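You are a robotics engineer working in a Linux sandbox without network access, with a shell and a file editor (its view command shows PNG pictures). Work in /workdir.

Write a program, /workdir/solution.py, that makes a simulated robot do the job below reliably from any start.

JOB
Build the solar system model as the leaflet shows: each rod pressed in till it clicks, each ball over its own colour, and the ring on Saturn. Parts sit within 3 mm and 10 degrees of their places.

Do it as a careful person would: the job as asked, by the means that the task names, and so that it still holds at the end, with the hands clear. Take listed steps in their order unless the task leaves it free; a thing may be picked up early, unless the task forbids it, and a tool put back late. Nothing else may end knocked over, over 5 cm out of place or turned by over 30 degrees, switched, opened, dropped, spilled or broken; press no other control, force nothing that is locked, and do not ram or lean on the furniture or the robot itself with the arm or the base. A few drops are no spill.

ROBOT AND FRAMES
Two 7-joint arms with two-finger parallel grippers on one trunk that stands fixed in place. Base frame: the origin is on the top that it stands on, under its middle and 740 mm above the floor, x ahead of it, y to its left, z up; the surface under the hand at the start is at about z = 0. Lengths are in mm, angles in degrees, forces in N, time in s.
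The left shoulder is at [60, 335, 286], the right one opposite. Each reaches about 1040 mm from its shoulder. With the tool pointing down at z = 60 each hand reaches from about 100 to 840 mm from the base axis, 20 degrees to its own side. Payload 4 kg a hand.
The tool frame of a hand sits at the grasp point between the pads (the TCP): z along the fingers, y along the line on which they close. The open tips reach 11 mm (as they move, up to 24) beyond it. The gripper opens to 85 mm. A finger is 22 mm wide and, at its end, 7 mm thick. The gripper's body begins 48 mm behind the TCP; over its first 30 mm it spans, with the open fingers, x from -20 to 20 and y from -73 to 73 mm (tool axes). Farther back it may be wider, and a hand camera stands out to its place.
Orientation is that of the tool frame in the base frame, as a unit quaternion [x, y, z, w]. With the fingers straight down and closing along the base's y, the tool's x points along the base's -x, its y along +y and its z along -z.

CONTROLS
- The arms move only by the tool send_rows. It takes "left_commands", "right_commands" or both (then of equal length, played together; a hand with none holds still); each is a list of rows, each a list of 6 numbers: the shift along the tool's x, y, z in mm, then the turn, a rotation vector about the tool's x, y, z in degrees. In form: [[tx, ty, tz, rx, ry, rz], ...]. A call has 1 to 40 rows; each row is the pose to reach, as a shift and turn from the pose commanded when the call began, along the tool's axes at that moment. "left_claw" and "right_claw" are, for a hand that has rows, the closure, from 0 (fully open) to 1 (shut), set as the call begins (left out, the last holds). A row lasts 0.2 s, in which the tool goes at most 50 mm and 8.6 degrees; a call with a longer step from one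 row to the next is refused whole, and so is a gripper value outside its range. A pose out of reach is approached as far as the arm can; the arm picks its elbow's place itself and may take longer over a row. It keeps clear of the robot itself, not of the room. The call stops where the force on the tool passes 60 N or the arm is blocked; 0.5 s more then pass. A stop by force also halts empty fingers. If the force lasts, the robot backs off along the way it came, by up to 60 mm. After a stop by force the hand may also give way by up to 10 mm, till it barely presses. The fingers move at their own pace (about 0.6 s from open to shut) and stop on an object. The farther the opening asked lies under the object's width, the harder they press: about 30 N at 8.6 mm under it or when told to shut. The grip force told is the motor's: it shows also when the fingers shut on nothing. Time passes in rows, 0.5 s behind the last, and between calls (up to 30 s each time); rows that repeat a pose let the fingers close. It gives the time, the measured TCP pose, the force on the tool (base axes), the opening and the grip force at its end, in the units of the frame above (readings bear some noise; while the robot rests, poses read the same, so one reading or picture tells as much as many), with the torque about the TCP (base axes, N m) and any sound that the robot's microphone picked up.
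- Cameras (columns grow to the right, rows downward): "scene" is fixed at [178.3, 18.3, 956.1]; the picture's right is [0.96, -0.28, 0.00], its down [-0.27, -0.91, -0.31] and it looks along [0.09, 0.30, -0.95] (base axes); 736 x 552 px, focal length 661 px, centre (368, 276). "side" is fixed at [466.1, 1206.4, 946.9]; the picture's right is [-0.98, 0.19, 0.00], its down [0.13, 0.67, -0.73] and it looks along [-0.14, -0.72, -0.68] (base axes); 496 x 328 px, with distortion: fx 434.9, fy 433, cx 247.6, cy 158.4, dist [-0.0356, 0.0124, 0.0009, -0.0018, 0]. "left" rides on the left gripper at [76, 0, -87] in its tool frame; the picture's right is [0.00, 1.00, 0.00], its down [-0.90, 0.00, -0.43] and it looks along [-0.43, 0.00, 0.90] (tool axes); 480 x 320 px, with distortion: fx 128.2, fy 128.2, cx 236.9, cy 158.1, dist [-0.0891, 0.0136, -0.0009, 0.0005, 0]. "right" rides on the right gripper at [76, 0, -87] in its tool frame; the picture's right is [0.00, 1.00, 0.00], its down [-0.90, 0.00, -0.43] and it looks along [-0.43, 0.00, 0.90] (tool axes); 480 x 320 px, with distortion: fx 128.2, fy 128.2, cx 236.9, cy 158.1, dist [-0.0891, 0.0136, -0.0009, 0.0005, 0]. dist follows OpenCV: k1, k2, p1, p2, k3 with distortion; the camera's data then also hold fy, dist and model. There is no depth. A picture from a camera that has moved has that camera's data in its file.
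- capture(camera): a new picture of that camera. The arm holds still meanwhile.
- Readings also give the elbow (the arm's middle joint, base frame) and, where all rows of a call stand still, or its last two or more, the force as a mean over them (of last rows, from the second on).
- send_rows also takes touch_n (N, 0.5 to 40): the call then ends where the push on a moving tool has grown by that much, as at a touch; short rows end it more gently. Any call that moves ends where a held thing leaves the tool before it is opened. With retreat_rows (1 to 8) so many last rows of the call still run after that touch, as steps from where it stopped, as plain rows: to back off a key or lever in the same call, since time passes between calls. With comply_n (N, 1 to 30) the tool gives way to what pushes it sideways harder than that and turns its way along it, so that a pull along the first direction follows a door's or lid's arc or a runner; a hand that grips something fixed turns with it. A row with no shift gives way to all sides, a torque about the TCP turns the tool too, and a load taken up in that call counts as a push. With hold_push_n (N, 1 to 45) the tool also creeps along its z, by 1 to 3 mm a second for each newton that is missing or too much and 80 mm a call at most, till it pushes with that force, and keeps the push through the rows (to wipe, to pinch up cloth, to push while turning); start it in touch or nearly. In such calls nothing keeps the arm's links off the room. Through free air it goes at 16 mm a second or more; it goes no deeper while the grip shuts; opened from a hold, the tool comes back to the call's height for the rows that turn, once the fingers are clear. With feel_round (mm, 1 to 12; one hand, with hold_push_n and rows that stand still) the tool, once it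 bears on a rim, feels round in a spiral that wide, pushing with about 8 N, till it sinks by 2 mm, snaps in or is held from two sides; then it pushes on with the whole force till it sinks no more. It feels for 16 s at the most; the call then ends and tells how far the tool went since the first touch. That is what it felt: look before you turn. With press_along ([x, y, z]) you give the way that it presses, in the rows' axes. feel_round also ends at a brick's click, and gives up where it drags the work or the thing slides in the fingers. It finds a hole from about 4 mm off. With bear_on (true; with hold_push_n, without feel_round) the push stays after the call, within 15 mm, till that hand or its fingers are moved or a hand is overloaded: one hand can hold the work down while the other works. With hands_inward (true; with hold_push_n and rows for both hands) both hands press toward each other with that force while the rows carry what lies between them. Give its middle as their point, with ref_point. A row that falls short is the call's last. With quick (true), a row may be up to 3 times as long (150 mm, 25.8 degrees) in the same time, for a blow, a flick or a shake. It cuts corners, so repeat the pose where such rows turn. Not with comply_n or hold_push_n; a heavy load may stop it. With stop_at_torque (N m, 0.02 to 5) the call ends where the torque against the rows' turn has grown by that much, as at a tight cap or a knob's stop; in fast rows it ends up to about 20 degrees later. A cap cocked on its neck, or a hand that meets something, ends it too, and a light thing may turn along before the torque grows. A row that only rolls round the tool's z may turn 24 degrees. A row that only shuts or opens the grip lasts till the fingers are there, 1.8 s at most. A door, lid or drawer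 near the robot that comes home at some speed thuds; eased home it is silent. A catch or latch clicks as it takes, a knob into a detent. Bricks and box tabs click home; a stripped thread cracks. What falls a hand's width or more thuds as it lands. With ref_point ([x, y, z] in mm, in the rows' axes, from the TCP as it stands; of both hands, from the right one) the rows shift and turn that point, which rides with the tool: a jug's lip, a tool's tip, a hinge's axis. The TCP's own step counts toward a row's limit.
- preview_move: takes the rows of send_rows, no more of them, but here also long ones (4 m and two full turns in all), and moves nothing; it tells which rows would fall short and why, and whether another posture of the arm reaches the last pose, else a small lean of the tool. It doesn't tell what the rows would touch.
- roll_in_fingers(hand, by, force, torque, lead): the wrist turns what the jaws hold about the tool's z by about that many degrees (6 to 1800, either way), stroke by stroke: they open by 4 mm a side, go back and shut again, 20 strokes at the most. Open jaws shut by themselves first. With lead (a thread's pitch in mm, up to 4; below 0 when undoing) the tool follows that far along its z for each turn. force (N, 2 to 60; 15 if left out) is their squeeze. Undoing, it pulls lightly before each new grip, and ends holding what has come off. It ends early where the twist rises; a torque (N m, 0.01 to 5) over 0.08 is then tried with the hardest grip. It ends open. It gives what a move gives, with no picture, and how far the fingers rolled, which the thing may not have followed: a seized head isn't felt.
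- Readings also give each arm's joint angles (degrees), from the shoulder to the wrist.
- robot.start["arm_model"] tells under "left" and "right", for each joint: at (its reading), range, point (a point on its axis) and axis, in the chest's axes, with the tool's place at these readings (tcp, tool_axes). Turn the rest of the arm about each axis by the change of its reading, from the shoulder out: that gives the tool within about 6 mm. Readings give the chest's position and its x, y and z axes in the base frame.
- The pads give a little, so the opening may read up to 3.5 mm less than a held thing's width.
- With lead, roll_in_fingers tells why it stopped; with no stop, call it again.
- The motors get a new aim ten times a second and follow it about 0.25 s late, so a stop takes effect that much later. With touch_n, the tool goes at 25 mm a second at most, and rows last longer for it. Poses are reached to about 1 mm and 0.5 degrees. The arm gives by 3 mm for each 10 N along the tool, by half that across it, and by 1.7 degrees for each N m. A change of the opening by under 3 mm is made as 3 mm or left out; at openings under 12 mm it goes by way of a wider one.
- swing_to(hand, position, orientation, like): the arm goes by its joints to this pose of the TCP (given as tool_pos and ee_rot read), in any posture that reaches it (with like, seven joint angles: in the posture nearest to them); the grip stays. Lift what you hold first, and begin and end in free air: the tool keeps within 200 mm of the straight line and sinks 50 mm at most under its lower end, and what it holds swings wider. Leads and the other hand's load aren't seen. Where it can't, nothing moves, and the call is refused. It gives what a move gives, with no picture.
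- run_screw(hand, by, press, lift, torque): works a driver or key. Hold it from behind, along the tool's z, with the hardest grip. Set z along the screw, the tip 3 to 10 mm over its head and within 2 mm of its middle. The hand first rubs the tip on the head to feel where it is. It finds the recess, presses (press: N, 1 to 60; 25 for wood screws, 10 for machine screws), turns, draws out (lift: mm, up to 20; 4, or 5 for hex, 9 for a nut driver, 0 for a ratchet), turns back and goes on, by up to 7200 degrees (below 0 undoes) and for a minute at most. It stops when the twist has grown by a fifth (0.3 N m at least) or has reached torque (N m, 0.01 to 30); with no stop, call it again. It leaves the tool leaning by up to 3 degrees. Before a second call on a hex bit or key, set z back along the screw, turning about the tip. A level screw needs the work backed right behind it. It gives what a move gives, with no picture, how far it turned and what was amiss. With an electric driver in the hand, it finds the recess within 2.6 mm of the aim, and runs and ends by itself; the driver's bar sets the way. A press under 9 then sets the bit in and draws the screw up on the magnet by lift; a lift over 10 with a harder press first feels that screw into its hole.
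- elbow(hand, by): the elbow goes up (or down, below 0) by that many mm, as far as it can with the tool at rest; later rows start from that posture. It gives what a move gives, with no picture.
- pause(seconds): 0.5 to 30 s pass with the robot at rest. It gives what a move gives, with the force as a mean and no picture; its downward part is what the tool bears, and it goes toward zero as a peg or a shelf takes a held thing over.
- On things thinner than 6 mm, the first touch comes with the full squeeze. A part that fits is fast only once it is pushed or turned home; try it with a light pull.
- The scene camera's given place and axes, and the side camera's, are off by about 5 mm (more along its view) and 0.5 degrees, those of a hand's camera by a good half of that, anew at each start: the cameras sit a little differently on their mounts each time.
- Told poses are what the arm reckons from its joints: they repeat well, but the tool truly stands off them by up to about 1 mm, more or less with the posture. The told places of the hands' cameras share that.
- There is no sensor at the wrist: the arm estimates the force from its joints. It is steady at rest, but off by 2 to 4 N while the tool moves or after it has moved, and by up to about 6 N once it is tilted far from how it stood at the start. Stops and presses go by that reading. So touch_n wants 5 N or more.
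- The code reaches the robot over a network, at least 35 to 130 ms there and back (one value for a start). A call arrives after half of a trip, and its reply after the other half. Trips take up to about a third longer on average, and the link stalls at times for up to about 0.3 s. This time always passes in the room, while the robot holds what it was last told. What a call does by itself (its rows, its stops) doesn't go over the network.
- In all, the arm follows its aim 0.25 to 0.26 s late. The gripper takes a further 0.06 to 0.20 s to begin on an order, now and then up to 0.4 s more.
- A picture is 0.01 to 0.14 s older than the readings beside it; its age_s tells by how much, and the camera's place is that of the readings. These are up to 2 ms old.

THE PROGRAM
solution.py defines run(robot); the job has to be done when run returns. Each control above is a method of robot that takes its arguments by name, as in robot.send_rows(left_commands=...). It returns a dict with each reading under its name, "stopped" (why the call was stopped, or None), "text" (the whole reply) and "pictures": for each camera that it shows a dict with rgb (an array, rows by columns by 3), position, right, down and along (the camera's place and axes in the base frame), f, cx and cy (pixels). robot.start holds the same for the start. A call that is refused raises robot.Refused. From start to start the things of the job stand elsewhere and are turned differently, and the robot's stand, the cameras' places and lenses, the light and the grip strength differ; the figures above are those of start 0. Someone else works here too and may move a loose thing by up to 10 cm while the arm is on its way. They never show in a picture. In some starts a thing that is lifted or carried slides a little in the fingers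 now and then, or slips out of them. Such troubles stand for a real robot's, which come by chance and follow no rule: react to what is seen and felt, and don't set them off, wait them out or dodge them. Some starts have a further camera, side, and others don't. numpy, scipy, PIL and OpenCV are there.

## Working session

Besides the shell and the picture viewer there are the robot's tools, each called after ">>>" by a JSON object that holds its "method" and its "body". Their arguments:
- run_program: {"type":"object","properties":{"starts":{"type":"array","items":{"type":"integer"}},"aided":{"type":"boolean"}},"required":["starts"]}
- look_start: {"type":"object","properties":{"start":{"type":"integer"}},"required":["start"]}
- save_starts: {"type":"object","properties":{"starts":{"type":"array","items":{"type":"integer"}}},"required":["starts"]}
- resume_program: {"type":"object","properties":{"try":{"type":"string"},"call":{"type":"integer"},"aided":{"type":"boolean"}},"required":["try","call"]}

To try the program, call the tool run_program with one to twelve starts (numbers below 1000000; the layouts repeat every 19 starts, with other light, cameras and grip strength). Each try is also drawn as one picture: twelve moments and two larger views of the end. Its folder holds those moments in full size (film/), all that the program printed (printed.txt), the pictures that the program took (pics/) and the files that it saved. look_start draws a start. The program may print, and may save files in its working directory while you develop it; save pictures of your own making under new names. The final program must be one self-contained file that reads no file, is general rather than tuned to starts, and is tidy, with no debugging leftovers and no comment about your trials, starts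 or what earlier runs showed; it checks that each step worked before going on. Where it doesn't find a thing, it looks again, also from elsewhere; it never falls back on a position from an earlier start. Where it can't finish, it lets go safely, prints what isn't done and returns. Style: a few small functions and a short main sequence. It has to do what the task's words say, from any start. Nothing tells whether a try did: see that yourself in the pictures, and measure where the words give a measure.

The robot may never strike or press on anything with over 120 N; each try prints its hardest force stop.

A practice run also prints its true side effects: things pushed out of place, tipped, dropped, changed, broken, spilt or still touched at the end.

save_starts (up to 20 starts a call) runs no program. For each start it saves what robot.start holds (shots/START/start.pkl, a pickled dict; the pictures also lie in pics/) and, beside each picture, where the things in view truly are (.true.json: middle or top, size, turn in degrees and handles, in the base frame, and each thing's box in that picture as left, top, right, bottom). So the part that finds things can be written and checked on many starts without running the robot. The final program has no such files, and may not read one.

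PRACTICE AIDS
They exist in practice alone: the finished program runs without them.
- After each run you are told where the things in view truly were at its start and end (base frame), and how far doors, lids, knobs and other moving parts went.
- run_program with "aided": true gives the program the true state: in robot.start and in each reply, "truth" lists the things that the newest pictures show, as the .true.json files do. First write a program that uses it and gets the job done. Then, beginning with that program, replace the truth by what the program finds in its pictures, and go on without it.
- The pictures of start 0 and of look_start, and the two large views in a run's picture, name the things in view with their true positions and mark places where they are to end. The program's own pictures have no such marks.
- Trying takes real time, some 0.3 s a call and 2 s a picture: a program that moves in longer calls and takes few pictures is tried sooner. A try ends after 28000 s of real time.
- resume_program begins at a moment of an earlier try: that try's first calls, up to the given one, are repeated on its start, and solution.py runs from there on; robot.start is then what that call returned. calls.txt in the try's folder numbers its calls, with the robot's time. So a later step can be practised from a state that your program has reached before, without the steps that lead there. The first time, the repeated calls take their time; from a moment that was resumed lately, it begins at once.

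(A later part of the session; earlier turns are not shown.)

View /workdir/tmp/m_a.png

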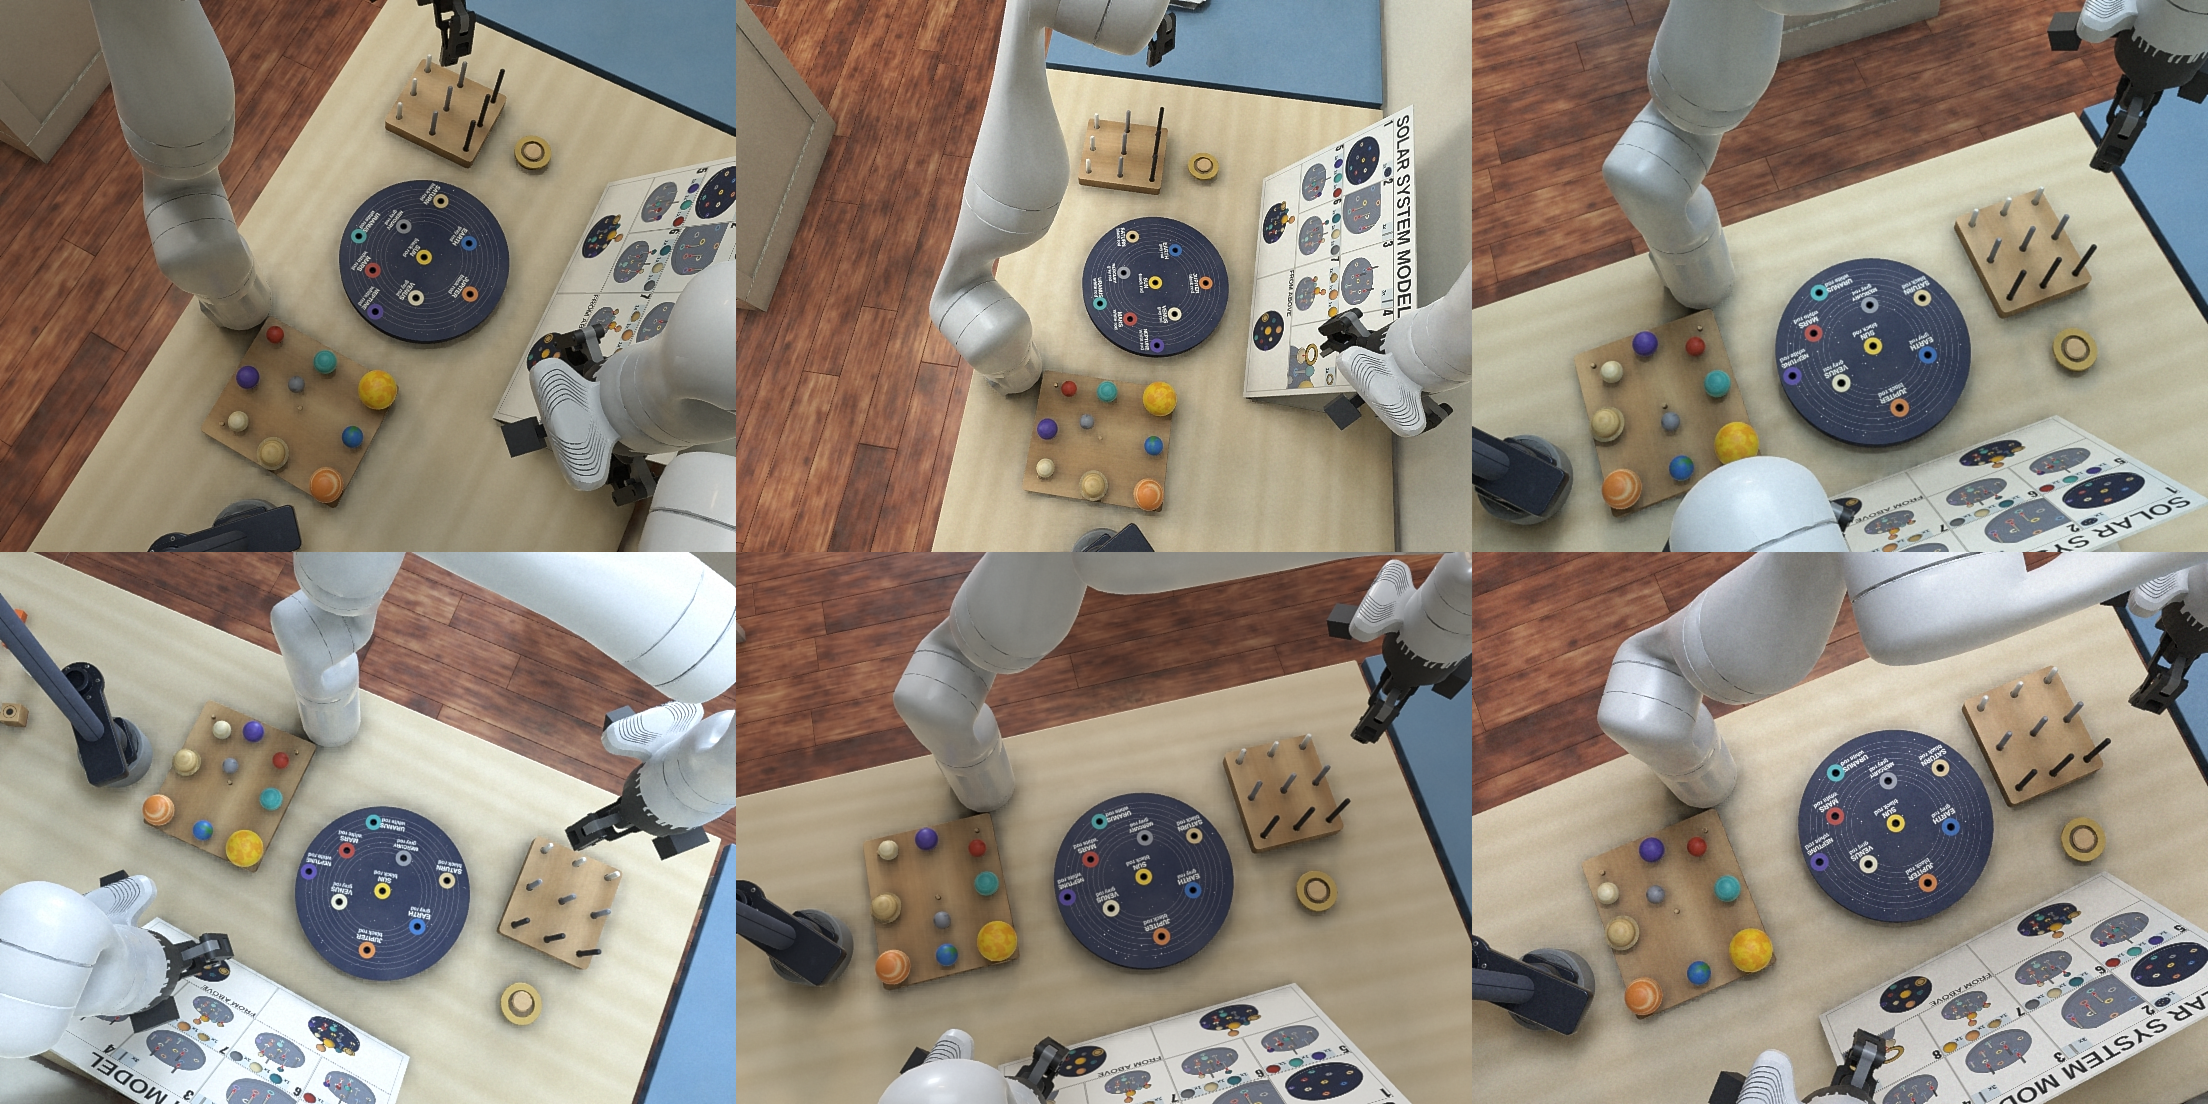

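View /workdir/tmp/m_b.png

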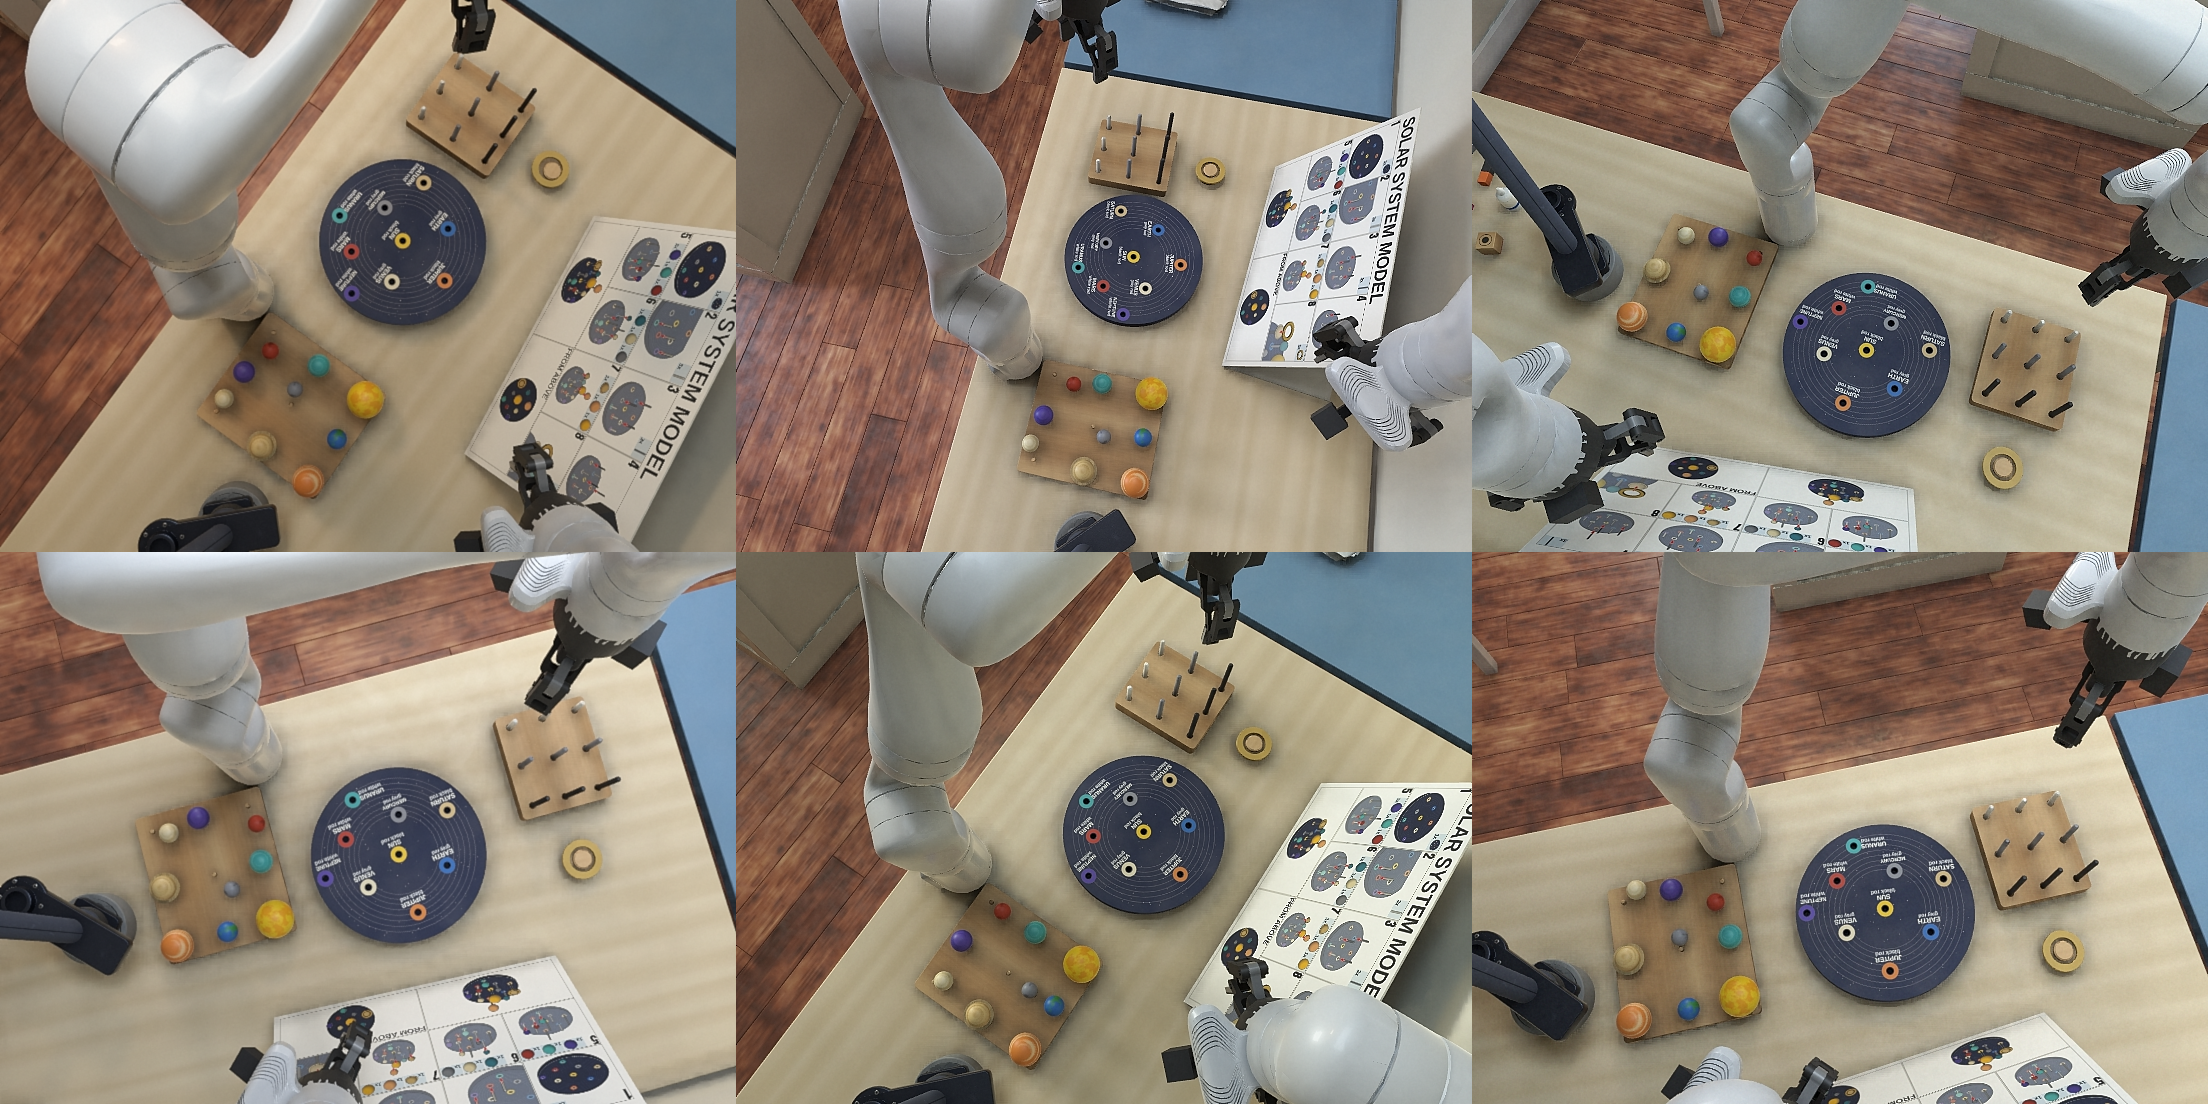

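View /workdir/tmp/m_c.png

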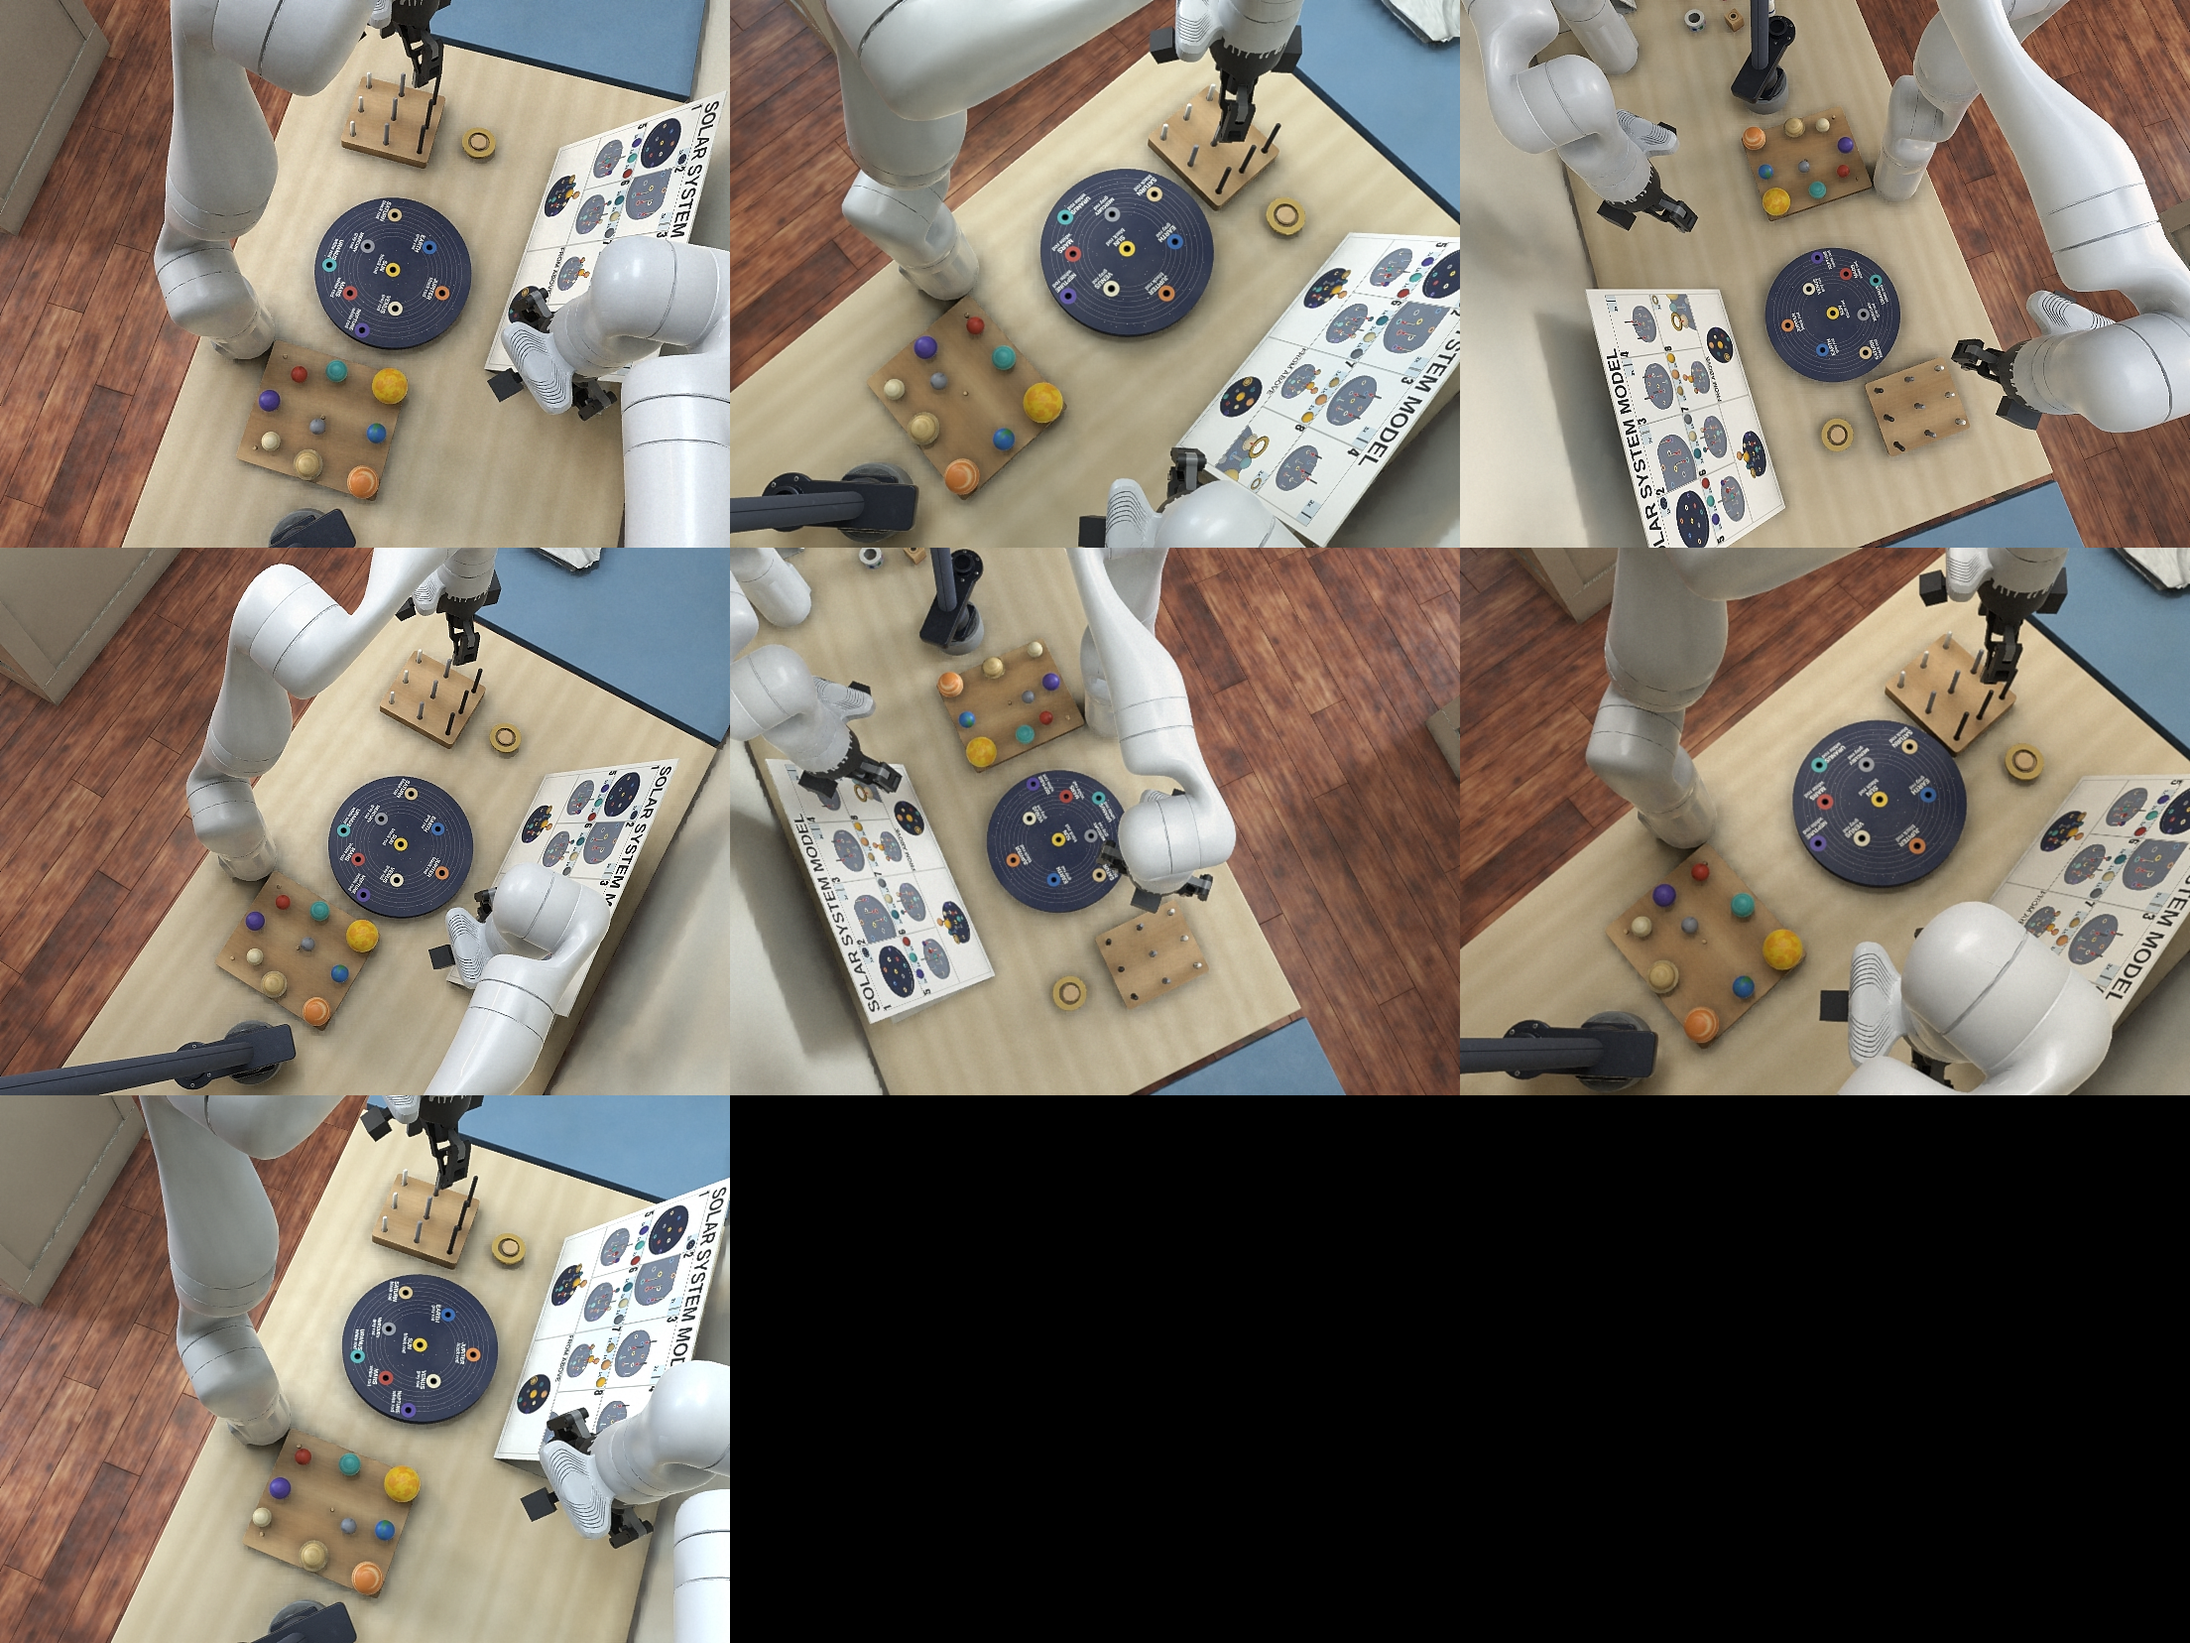

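```bash
cd /workdir; cat > tmp/lst.py <<'E'
import json,glob,pickle
for i in range(19):
    T={}
    rods=[]
    for f in sorted(glob.glob(f'shots/{i}/pics/*.true.json')):
        for t in json.load(open(f))['things']:
            if 'rod' in t['name']:
                k=(t['name'],tuple(t['centre']))
                if k not in rods: rods.append(k)
            else: T[t['name']]=t
    s=pickle.load(open(f'shots/{i}/start.pkl','rb'))
    print(i,'L',s['left_tool_pos'],'R',s['right_tool_pos'],list(s['pictures']),s['pictures']['scene']['position'],s['pictures']['scene']['f'],s['pictures']['left']['f'], s['chest position'])
    print('   ',' '.join(f"{k.split()[0][:4]}:{int(t['centre'][0])},{int(t['centre'][1])},{int(t['centre'][2])}/{int(t['yaw'])}" for k,t in T.items()))
    print('   ',' '.join(f"{k[0][0]}:{int(k[1][0])},{int(k[1][1])}" for k in rods))
E
python3 tmp/lst.py
```

```text
0 L [398.9, 507.2, 289.1] R [375.5, 21.0, 346.1] ['scene', 'right', 'left', 'side'] [178.3  18.3 956.1] 661.4 128.2 [-0.0, 0.1, 285.9]
    orbi:341,312,12/-143 sun:217,139,39/-135 merc:109,181,23/-119 venu:19,153,25/-133 eart:166,88,26/-135 mars:97,259,24/-144 jupi:115,37,35/-135 satu:55,98,30/-135 uran:157,199,28/-135 nept:46,209,28/-135 plan:562,435,17/135
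    l:460,467 m:417,509 m:453,544 m:488,580 s:375,552
1 L [486.2, 575.0, 268.8] R [376.0, 4.0, 288.0] ['scene', 'right', 'left', 'side'] [ 63.   83.2 956.3] 563.7 128.2 [-0.0, 0.1, 285.8]
    orbi:338,302,12/-123 sun:217,139,39/-135 merc:103,181,23/-145 venu:10,162,25/-127 eart:166,88,26/-135 mars:110,241,24/-126 jupi:115,37,35/-135 satu:55,98,30/-135 uran:157,199,28/-135 nept:46,209,28/-135 plan:560,434,17/132
    l:460,467 m:417,509 m:453,544 m:488,580 s:375,552
2 L [479.4, 540.9, 326.8] R [376.2, 15.1, 300.5] ['scene', 'right', 'left', 'side'] [408.6  15.5 949.6] 743.5 128.2 [-0.1, 0.0, 286.0]
    orbi:318,328,12/-131 sun:217,139,39/-135 merc:125,133,23/-133 venu:25,159,25/-135 eart:166,88,26/-135 mars:106,233,24/-146 jupi:115,37,35/-135 satu:55,98,30/-135 uran:157,199,28/-135 nept:46,209,28/-135 plan:562,435,17/135
    l:460,467 m:417,509 m:453,544 m:488,580 s:375,552
3 L [399.0, 559.8, 283.8] R [372.3, 49.3, 260.8] ['scene', 'right', 'left', 'side'] [ 457.9  252.  1003.7] 665.7 128.2 [-0.1, 0.1, 285.8]
    orbi:346,306,12/-122 sun:217,139,39/-135 merc:84,158,23/-114 venu:25,164,25/-135 eart:166,88,26/-135 mars:103,233,24/-127 jupi:115,37,35/-135 satu:55,98,30/-135 uran:157,199,28/-135 nept:46,209,28/-135 plan:565,433,17/141
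    l:460,467 m:417,509 m:453,544 m:488,580 s:375,552
4 L [489.3, 585.0, 263.0] R [376.2, 3.6, 271.8] ['scene', 'right', 'left', 'side'] [413.9  93.  974.4] 688.3 128.2 [0.1, 0.1, 285.8]
    orbi:342,324,12/-130 sun:217,139,39/-135 merc:132,124,23/-135 venu:8,167,25/-111 eart:166,88,26/-135 mars:115,236,24/-144 jupi:115,37,35/-135 satu:55,98,30/-135 uran:157,199,28/-135 nept:46,209,28/-135 plan:562,435,17/135
    l:460,467 m:417,509 m:453,544 m:488,580 s:375,552
5 L [517.1, 579.2, 245.4] R [373.4, 45.6, 316.7] ['scene', 'right', 'left', 'side'] [323.6 157.3 996.2] 758.3 128.2 [0.2, -0.2, 285.9]
    orbi:326,361,12/-127 sun:217,139,39/-135 merc:73,158,23/-148 venu:16,136,25/-137 eart:166,88,26/-135 mars:98,235,24/-137 jupi:115,37,35/-135 satu:55,98,30/-135 uran:157,199,28/-135 nept:46,209,28/-135 plan:562,435,17/135
    l:460,467 m:417,509 m:453,544 m:488,580 s:375,552
6 L [382.2, 560.6, 352.7] R [375.7, 16.9, 279.8] ['scene', 'right', 'left', 'side'] [ 231.5  227.9 1012. ] 659.6 128.2 [-0.0, -0.0, 285.9]
    orbi:313,364,12/-140 sun:217,139,39/-135 merc:116,170,23/-120 venu:11,175,25/-135 eart:166,88,26/-135 mars:89,233,24/-120 jupi:115,37,35/-135 satu:55,98,30/-135 uran:157,199,28/-135 nept:46,209,28/-135 plan:560,439,17/135
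    l:460,467 m:417,509 m:453,544 m:488,580 s:375,552
7 L [378.3, 589.0, 310.7] R [376.4, 1.2, 327.8] ['scene', 'right', 'left', 'side'] [ 94.5  83.2 979.3] 552.9 128.2 [-0.2, 0.1, 285.8]
    orbi:332,364,12/-129 sun:217,139,39/-135 merc:112,125,23/-108 venu:4,182,25/-141 eart:166,88,26/-135 mars:116,226,24/-138 jupi:115,37,35/-135 satu:55,98,30/-135 uran:157,199,28/-135 nept:46,209,28/-135 plan:562,435,17/135
    l:460,467 m:417,509 m:453,544 m:488,580 s:375,552
8 L [436.8, 616.7, 261.8] R [376.3, 4.0, 317.9] ['scene', 'right', 'left', 'side'] [538.8 191.4 965.4] 639.2 128.2 [-0.0, -0.0, 285.6]
    orbi:322,338,12/-137 sun:217,139,39/-135 merc:121,147,23/-146 venu:18,162,25/-130 eart:166,88,26/-135 mars:105,247,24/-143 jupi:115,37,35/-135 satu:55,98,30/-135 uran:157,199,28/-135 nept:46,209,28/-135 plan:562,435,17/135
    l:460,467 m:417,509 m:453,544 m:488,580 s:375,552
9 L [360.0, 538.6, 352.9] R [373.8, 42.4, 252.3] ['scene', 'right', 'left', 'side'] [ 302.5  241.  1017.5] 687.5 128.2 [-0.0, -0.2, 286.0]
    orbi:325,307,12/-128 sun:217,139,39/-135 merc:140,143,23/-120 venu:20,169,25/-135 eart:166,88,26/-135 mars:123,243,24/-157 jupi:115,37,35/-135 satu:55,98,30/-135 uran:157,199,28/-135 nept:46,209,28/-135 plan:562,435,17/135
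    l:460,467 m:417,509 m:453,544 m:488,580 s:375,552
10 L [453.8, 533.6, 293.5] R [375.1, 26.9, 330.2] ['scene', 'right', 'left', 'side'] [235.8 102.2 989.6] 630.8 128.2 [-0.1, 0.2, 285.9]
    orbi:351,322,12/-148 sun:217,139,39/-135 merc:134,118,23/-132 venu:11,156,25/-156 eart:166,88,26/-135 mars:113,241,24/-120 jupi:115,37,35/-135 satu:55,98,30/-135 uran:157,199,28/-135 nept:46,209,28/-135 plan:562,435,17/135
    l:460,467 m:417,509 m:453,544 m:488,580 s:375,552
11 L [405.8, 575.5, 353.4] R [372.0, 57.3, 315.2] ['scene', 'right', 'left', 'side'] [391.9 129.2 990.5] 688.4 128.2 [0.0, 0.0, 285.7]
    orbi:320,351,12/-140 sun:217,139,39/-135 merc:96,160,23/-150 venu:3,182,25/-133 eart:166,88,26/-135 mars:109,229,24/-132 jupi:115,37,35/-135 satu:55,98,30/-135 uran:157,199,28/-135 nept:46,209,28/-135 plan:562,435,17/135
    l:460,467 m:417,509 m:453,544 m:488,580 s:375,552
12 L [436.8, 508.9, 254.1] R [370.9, 58.6, 260.3] ['scene', 'right', 'left', 'side'] [134.3  63.5 978.6] 619.2 128.2 [0.1, -0.1, 285.8]
    orbi:314,302,12/-141 sun:217,139,39/-135 merc:93,140,23/-129 venu:21,154,25/-148 eart:166,88,26/-135 mars:104,223,24/-154 jupi:115,37,35/-135 satu:55,98,30/-135 uran:157,199,28/-135 nept:46,209,28/-135 plan:562,435,17/135
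    l:460,467 m:417,509 m:453,544 m:488,580 s:375,552
13 L [422.9, 478.3, 273.6] R [376.1, 8.2, 267.0] ['scene', 'right', 'left', 'side'] [286.7  59.7 976.1] 686.9 128.2 [0.3, 0.0, 285.7]
    orbi:325,369,12/-134 sun:217,139,39/-135 merc:68,163,23/-147 venu:8,149,25/-115 eart:166,88,26/-135 mars:112,244,24/-162 jupi:115,37,35/-135 satu:55,98,30/-135 uran:157,199,28/-135 nept:46,209,28/-135 plan:562,435,17/135
    l:460,467 m:417,509 m:453,544 m:488,580 s:375,552
14 L [391.2, 571.8, 352.3] R [373.9, 41.6, 267.2] ['scene', 'right', 'left', 'side'] [ 499.1  379.2 1028.1] 539.8 128.2 [0.0, -0.1, 285.8]
    orbi:365,332,12/-135 sun:217,139,39/-135 merc:122,152,23/-119 venu:25,147,25/-146 eart:166,88,26/-135 mars:97,228,24/-147 jupi:115,37,35/-135 satu:55,98,30/-135 uran:157,199,28/-135 nept:46,209,28/-135 plan:562,435,17/135
    l:460,467 m:417,509 m:453,544 m:488,580 s:375,552
15 L [449.4, 520.5, 292.2] R [373.2, 42.1, 303.1] ['scene', 'right', 'left', 'side'] [ 170.6  -35.4 1311.4] 758.3 128.2 [0.1, 0.1, 285.9]
    orbi:322,282,12/-136 sun:217,139,39/-135 merc:125,150,23/-151 venu:33,150,25/-141 eart:166,88,26/-135 mars:98,230,24/-127 jupi:115,37,35/-135 satu:55,98,30/-135 uran:157,199,28/-135 nept:46,209,28/-135 plan:562,435,17/135
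    l:460,467 m:417,509 m:453,544 m:488,580 s:375,552
16 L [373.1, 491.3, 351.6] R [371.9, 61.5, 331.8] ['scene', 'right', 'left', 'side'] [ 518.7  463.8 1341.2] 758.3 128.2 [0.1, -0.0, 285.8]
    orbi:319,324,12/-132 sun:217,139,39/-135 merc:86,178,23/-145 venu:-5,158,25/-148 eart:166,88,26/-135 mars:113,224,24/-130 jupi:115,37,35/-135 satu:55,98,30/-135 uran:157,199,28/-135 nept:46,209,28/-135 plan:562,433,17/134
    l:460,467 m:417,509 m:453,544 m:488,580 s:375,552
17 L [457.2, 486.7, 258.1] R [372.1, 55.2, 305.1] ['scene', 'right', 'left', 'side'] [282.4  36.8 971.1] 693.6 128.2 [-0.1, -0.0, 285.9]
    orbi:346,364,12/-137 sun:217,139,39/-135 merc:85,169,23/-135 venu:19,164,25/-132 eart:166,88,26/-135 mars:93,245,24/-130 jupi:115,37,35/-135 satu:55,98,30/-135 uran:157,199,28/-135 nept:46,209,28/-135 plan:562,435,17/135
    l:460,467 m:417,509 m:453,544 m:488,580 s:375,552
18 L [408.1, 500.9, 275.0] R [373.8, 38.3, 267.7] ['scene', 'right', 'left', 'side'] [120.7  57.4 969.7] 622.9 128.2 [-0.1, -0.0, 285.8]
    orbi:340,334,12/-121 sun:217,139,39/-135 merc:119,116,23/-161 venu:5,180,25/-127 eart:166,88,26/-135 mars:96,240,24/-124 jupi:115,37,35/-135 satu:55,98,30/-135 uran:157,199,28/-135 nept:46,209,28/-135 plan:560,435,17/120
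    l:460,467 m:417,509 m:453,544 m:488,580 s:375,552
```

```bash
cd /workdir; python3 -c "
import cv2,numpy as np
im=cv2.imread('shots/16/pics/000_scene.png')
src=np.float32([[138,480],[33,215],[140,225],[266,432]])
src=np.float32([[138,482],[33,213],[166,207],[266,432]])
dst=np.float32([[0,0],[1200,0],[1200,800],[0,800]])
a=cv2.warpPerspective(im,cv2.getPerspectiveTransform(src,dst),(1200,800),flags=cv2.INTER_CUBIC)
im=cv2.imread('shots/14/pics/000_scene.png')
src=np.float32([[192,560],[126,291],[238,291],[328,511]])
b=cv2.warpPerspective(im,cv2.getPerspectiveTransform(src,dst),(1200,800),flags=cv2.INTER_CUBIC)
cv2.imwrite('tmp/leaf.png',np.vstack([a,b]))
"
```

```text
(no output)
```

View /workdir/tmp/leaf.png

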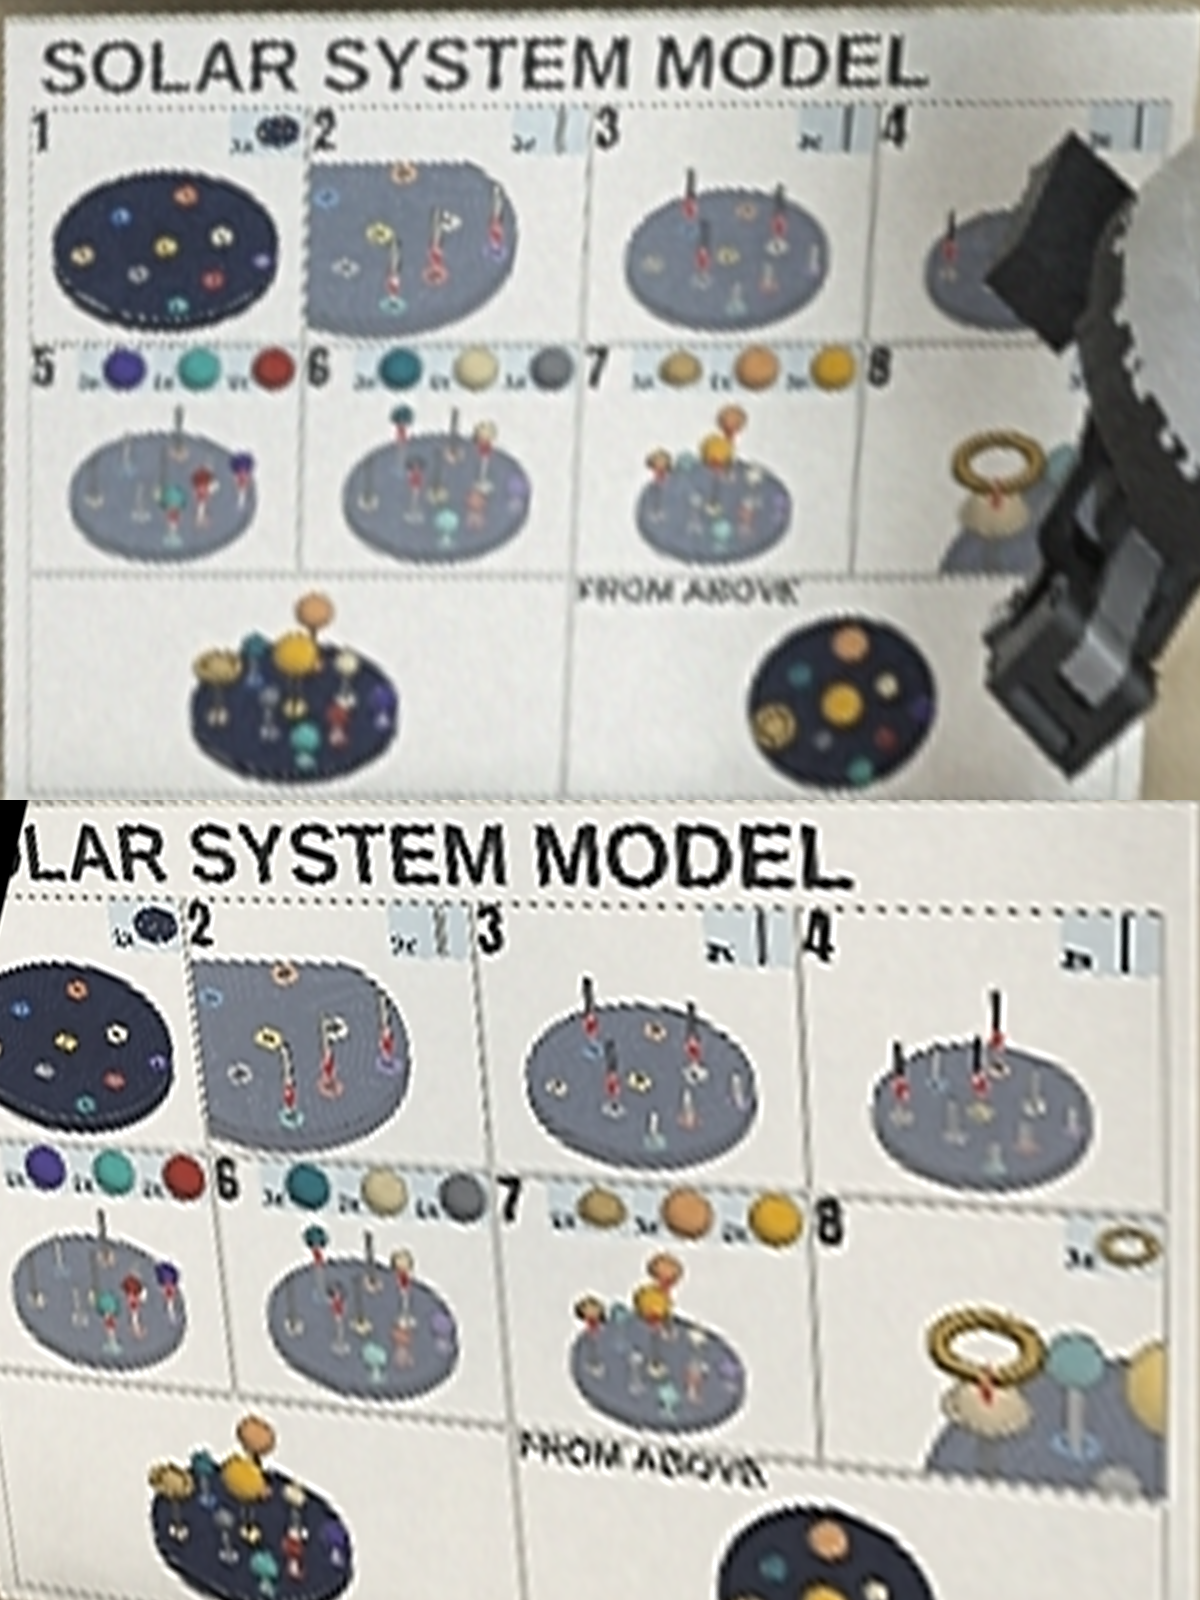

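```bash
cd /workdir; python3 -c "
from PIL import Image
ims=[Image.open(f'shots/{i}/pics/000_side.png') for i in (1,2,3,5,8,9,11,14,16)]
print([i.size for i in ims])
W=Image.new('RGB',(620*3,410*3))
for k,im in enumerate(ims): W.paste(im.resize((620,410),Image.BICUBIC),(620*(k%3),410*(k//3)))
W.save('tmp/m_a.png')
"
```

```text
[(496, 328), (496, 328), (496, 328), (496, 328), (496, 328), (496, 328), (496, 328), (496, 328), (496, 328)]
```

View /workdir/tmp/m_a.png

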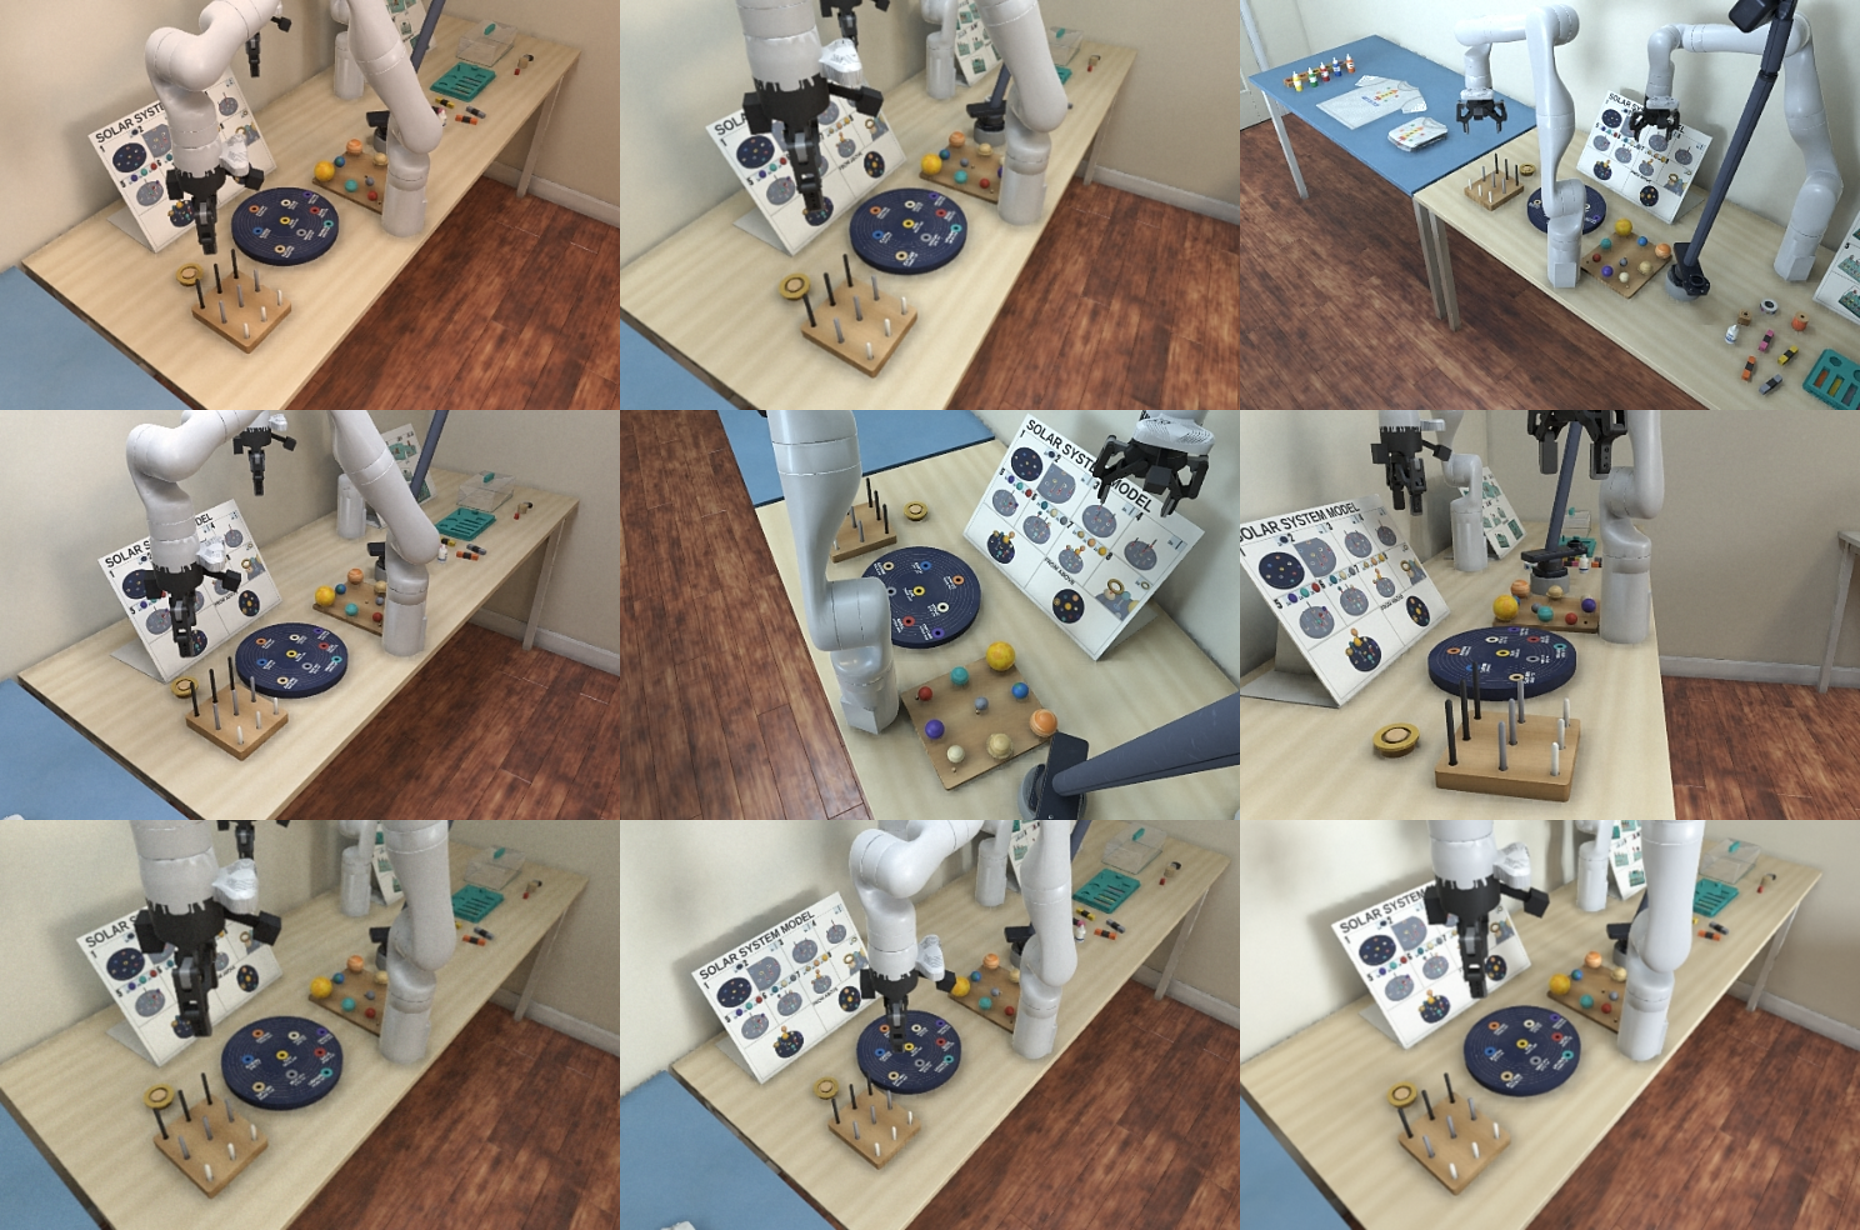

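```bash
mkdir -p /workdir/dev; cd /workdir; cat > dev/base.py <<'E'
import numpy as np, cv2, pickle, time
from scipy.spatial.transform import Rotation as Rot
np.set_printoptions(precision=2, suppress=True, linewidth=160)

def tool_rot(yaw, tilt=0.0):
    """yaw: heading of the way the camera looks (tool -x) ; tilt>0: fingers point ahead along it."""
    return Rot.from_euler('z', yaw, degrees=True) * Rot.from_euler('y', 180 - tilt, degrees=True)

class Hand:
    def __init__(s, robot, name):
        s.robot, s.name = robot, name
        s.read(robot.start); s.sync()
    def read(s, r):
        n = s.name
        s.last = r
        s.pos = np.array(r[n + '_tool_pos'], float); s.rot = Rot.from_quat(r[n + '_ee_rot'])
        s.force = np.array(r[n + '_ft_force'], float); s.opening = r[n + '_opening']
        s.q = np.array(r[n + '_joint angles'], float)
        return r
    def sync(s):
        s.cp, s.cr = s.pos.copy(), s.rot
    def rows_to(s, pos, rot, step=45, turn=8, hold=0):
        d = s.cr.inv().apply(np.array(pos, float) - s.cp); rv = (s.cr.inv() * rot).as_rotvec(degrees=True)
        n = int(max(1, np.ceil(np.linalg.norm(d) / step), np.ceil(np.linalg.norm(rv) / turn)))
        return [list(map(float, np.r_[d, rv] * min(k, n) / n)) for k in range(1, n + 1 + hold)]
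    def go(s, pos, rot=None, claw=None, step=45, hold=0, **kw):
        rot = s.cr if rot is None else rot
        a = {s.name + '_commands': s.rows_to(pos, rot, step, hold=hold)}
        if claw is not None: a[s.name + '_claw'] = claw
        r = s.read(s.robot.send_rows(**a, **kw))
        if r['stopped'] or kw: s.sync()
        else: s.cp, s.cr = np.array(pos, float), rot
        return r
    def show(s, tag=''):
        print(tag, s.name, 't', s.last['t'], 'pos', s.pos, 'err', s.pos - s.cp, 'rerr', (s.rot * s.cr.inv()).as_rotvec(degrees=True), 'F', s.force, 'open', s.opening, 'q', s.q, 'stop', s.last['stopped'])
LOG = []
def snap(robot, cam, tag=''):
    r = robot.capture(camera=cam)
    LOG.append((tag, cam, r))
    return r
def dump():
    pickle.dump(LOG, open('log.pkl', 'wb'))
E
cat > dev/e1.py <<'E'
def run(robot):
    L, R = Hand(robot, 'left'), Hand(robot, 'right')
    T = {t['name']: np.array(t['centre']) for t in robot.start['truth']}
    print(robot.start['truth'])
    d = T['orbit disc']
    r = L.go([430, 330, 200], tool_rot(0)); L.show(); print(r['text']); print(r.keys(), r['pictures'].keys())
    t0=time.time(); r = snap(robot, 'left'); print(time.time()-t0, r['text'], r.keys(), r['pictures'].keys())
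    for p, y, t in [([d[0]+20, d[1], 100], 0, 0), ([d[0]+20, d[1], 60], 0, 0), ([d[0], d[1]+20, 100], 90, 0), ([d[0], d[1]-20, 100], -90, 0), ([450, 260, 170], -45, 30),
                    ([520, 400, 150], 0, 0), ([550, 435, 60], 0, 0), ([540, 435, 60], 0, 30), ([520, 435, 160], 0, 0), ([410, 587, 160], -45, 0), ([410, 587, 90], -45, 0), ([400, 597, 90], -45, 30), ([410, 587, 180], -45, 0)]:
        r = L.go(p, tool_rot(y, t), hold=1); L.show(); snap(robot, 'left')
    L.go([400, 560, 300], tool_rot(0))
    for p, y, t in [([250, 80, 260], 45, 0), ([130, 150, 200], 90, 0), ([130, 150, 110], 90, 0), ([100, 200, 80], 90, 0), ([80, 110, 90], 90, 0), ([130, 150, 200], 90, 0)]:
        r = R.go(p, tool_rot(y, t), hold=1); R.show(); snap(robot, 'right')
    snap(robot, 'scene'); snap(robot, 'side')
    dump()
E
cat dev/base.py dev/e1.py > solution.py
```

```text
(no output)
```

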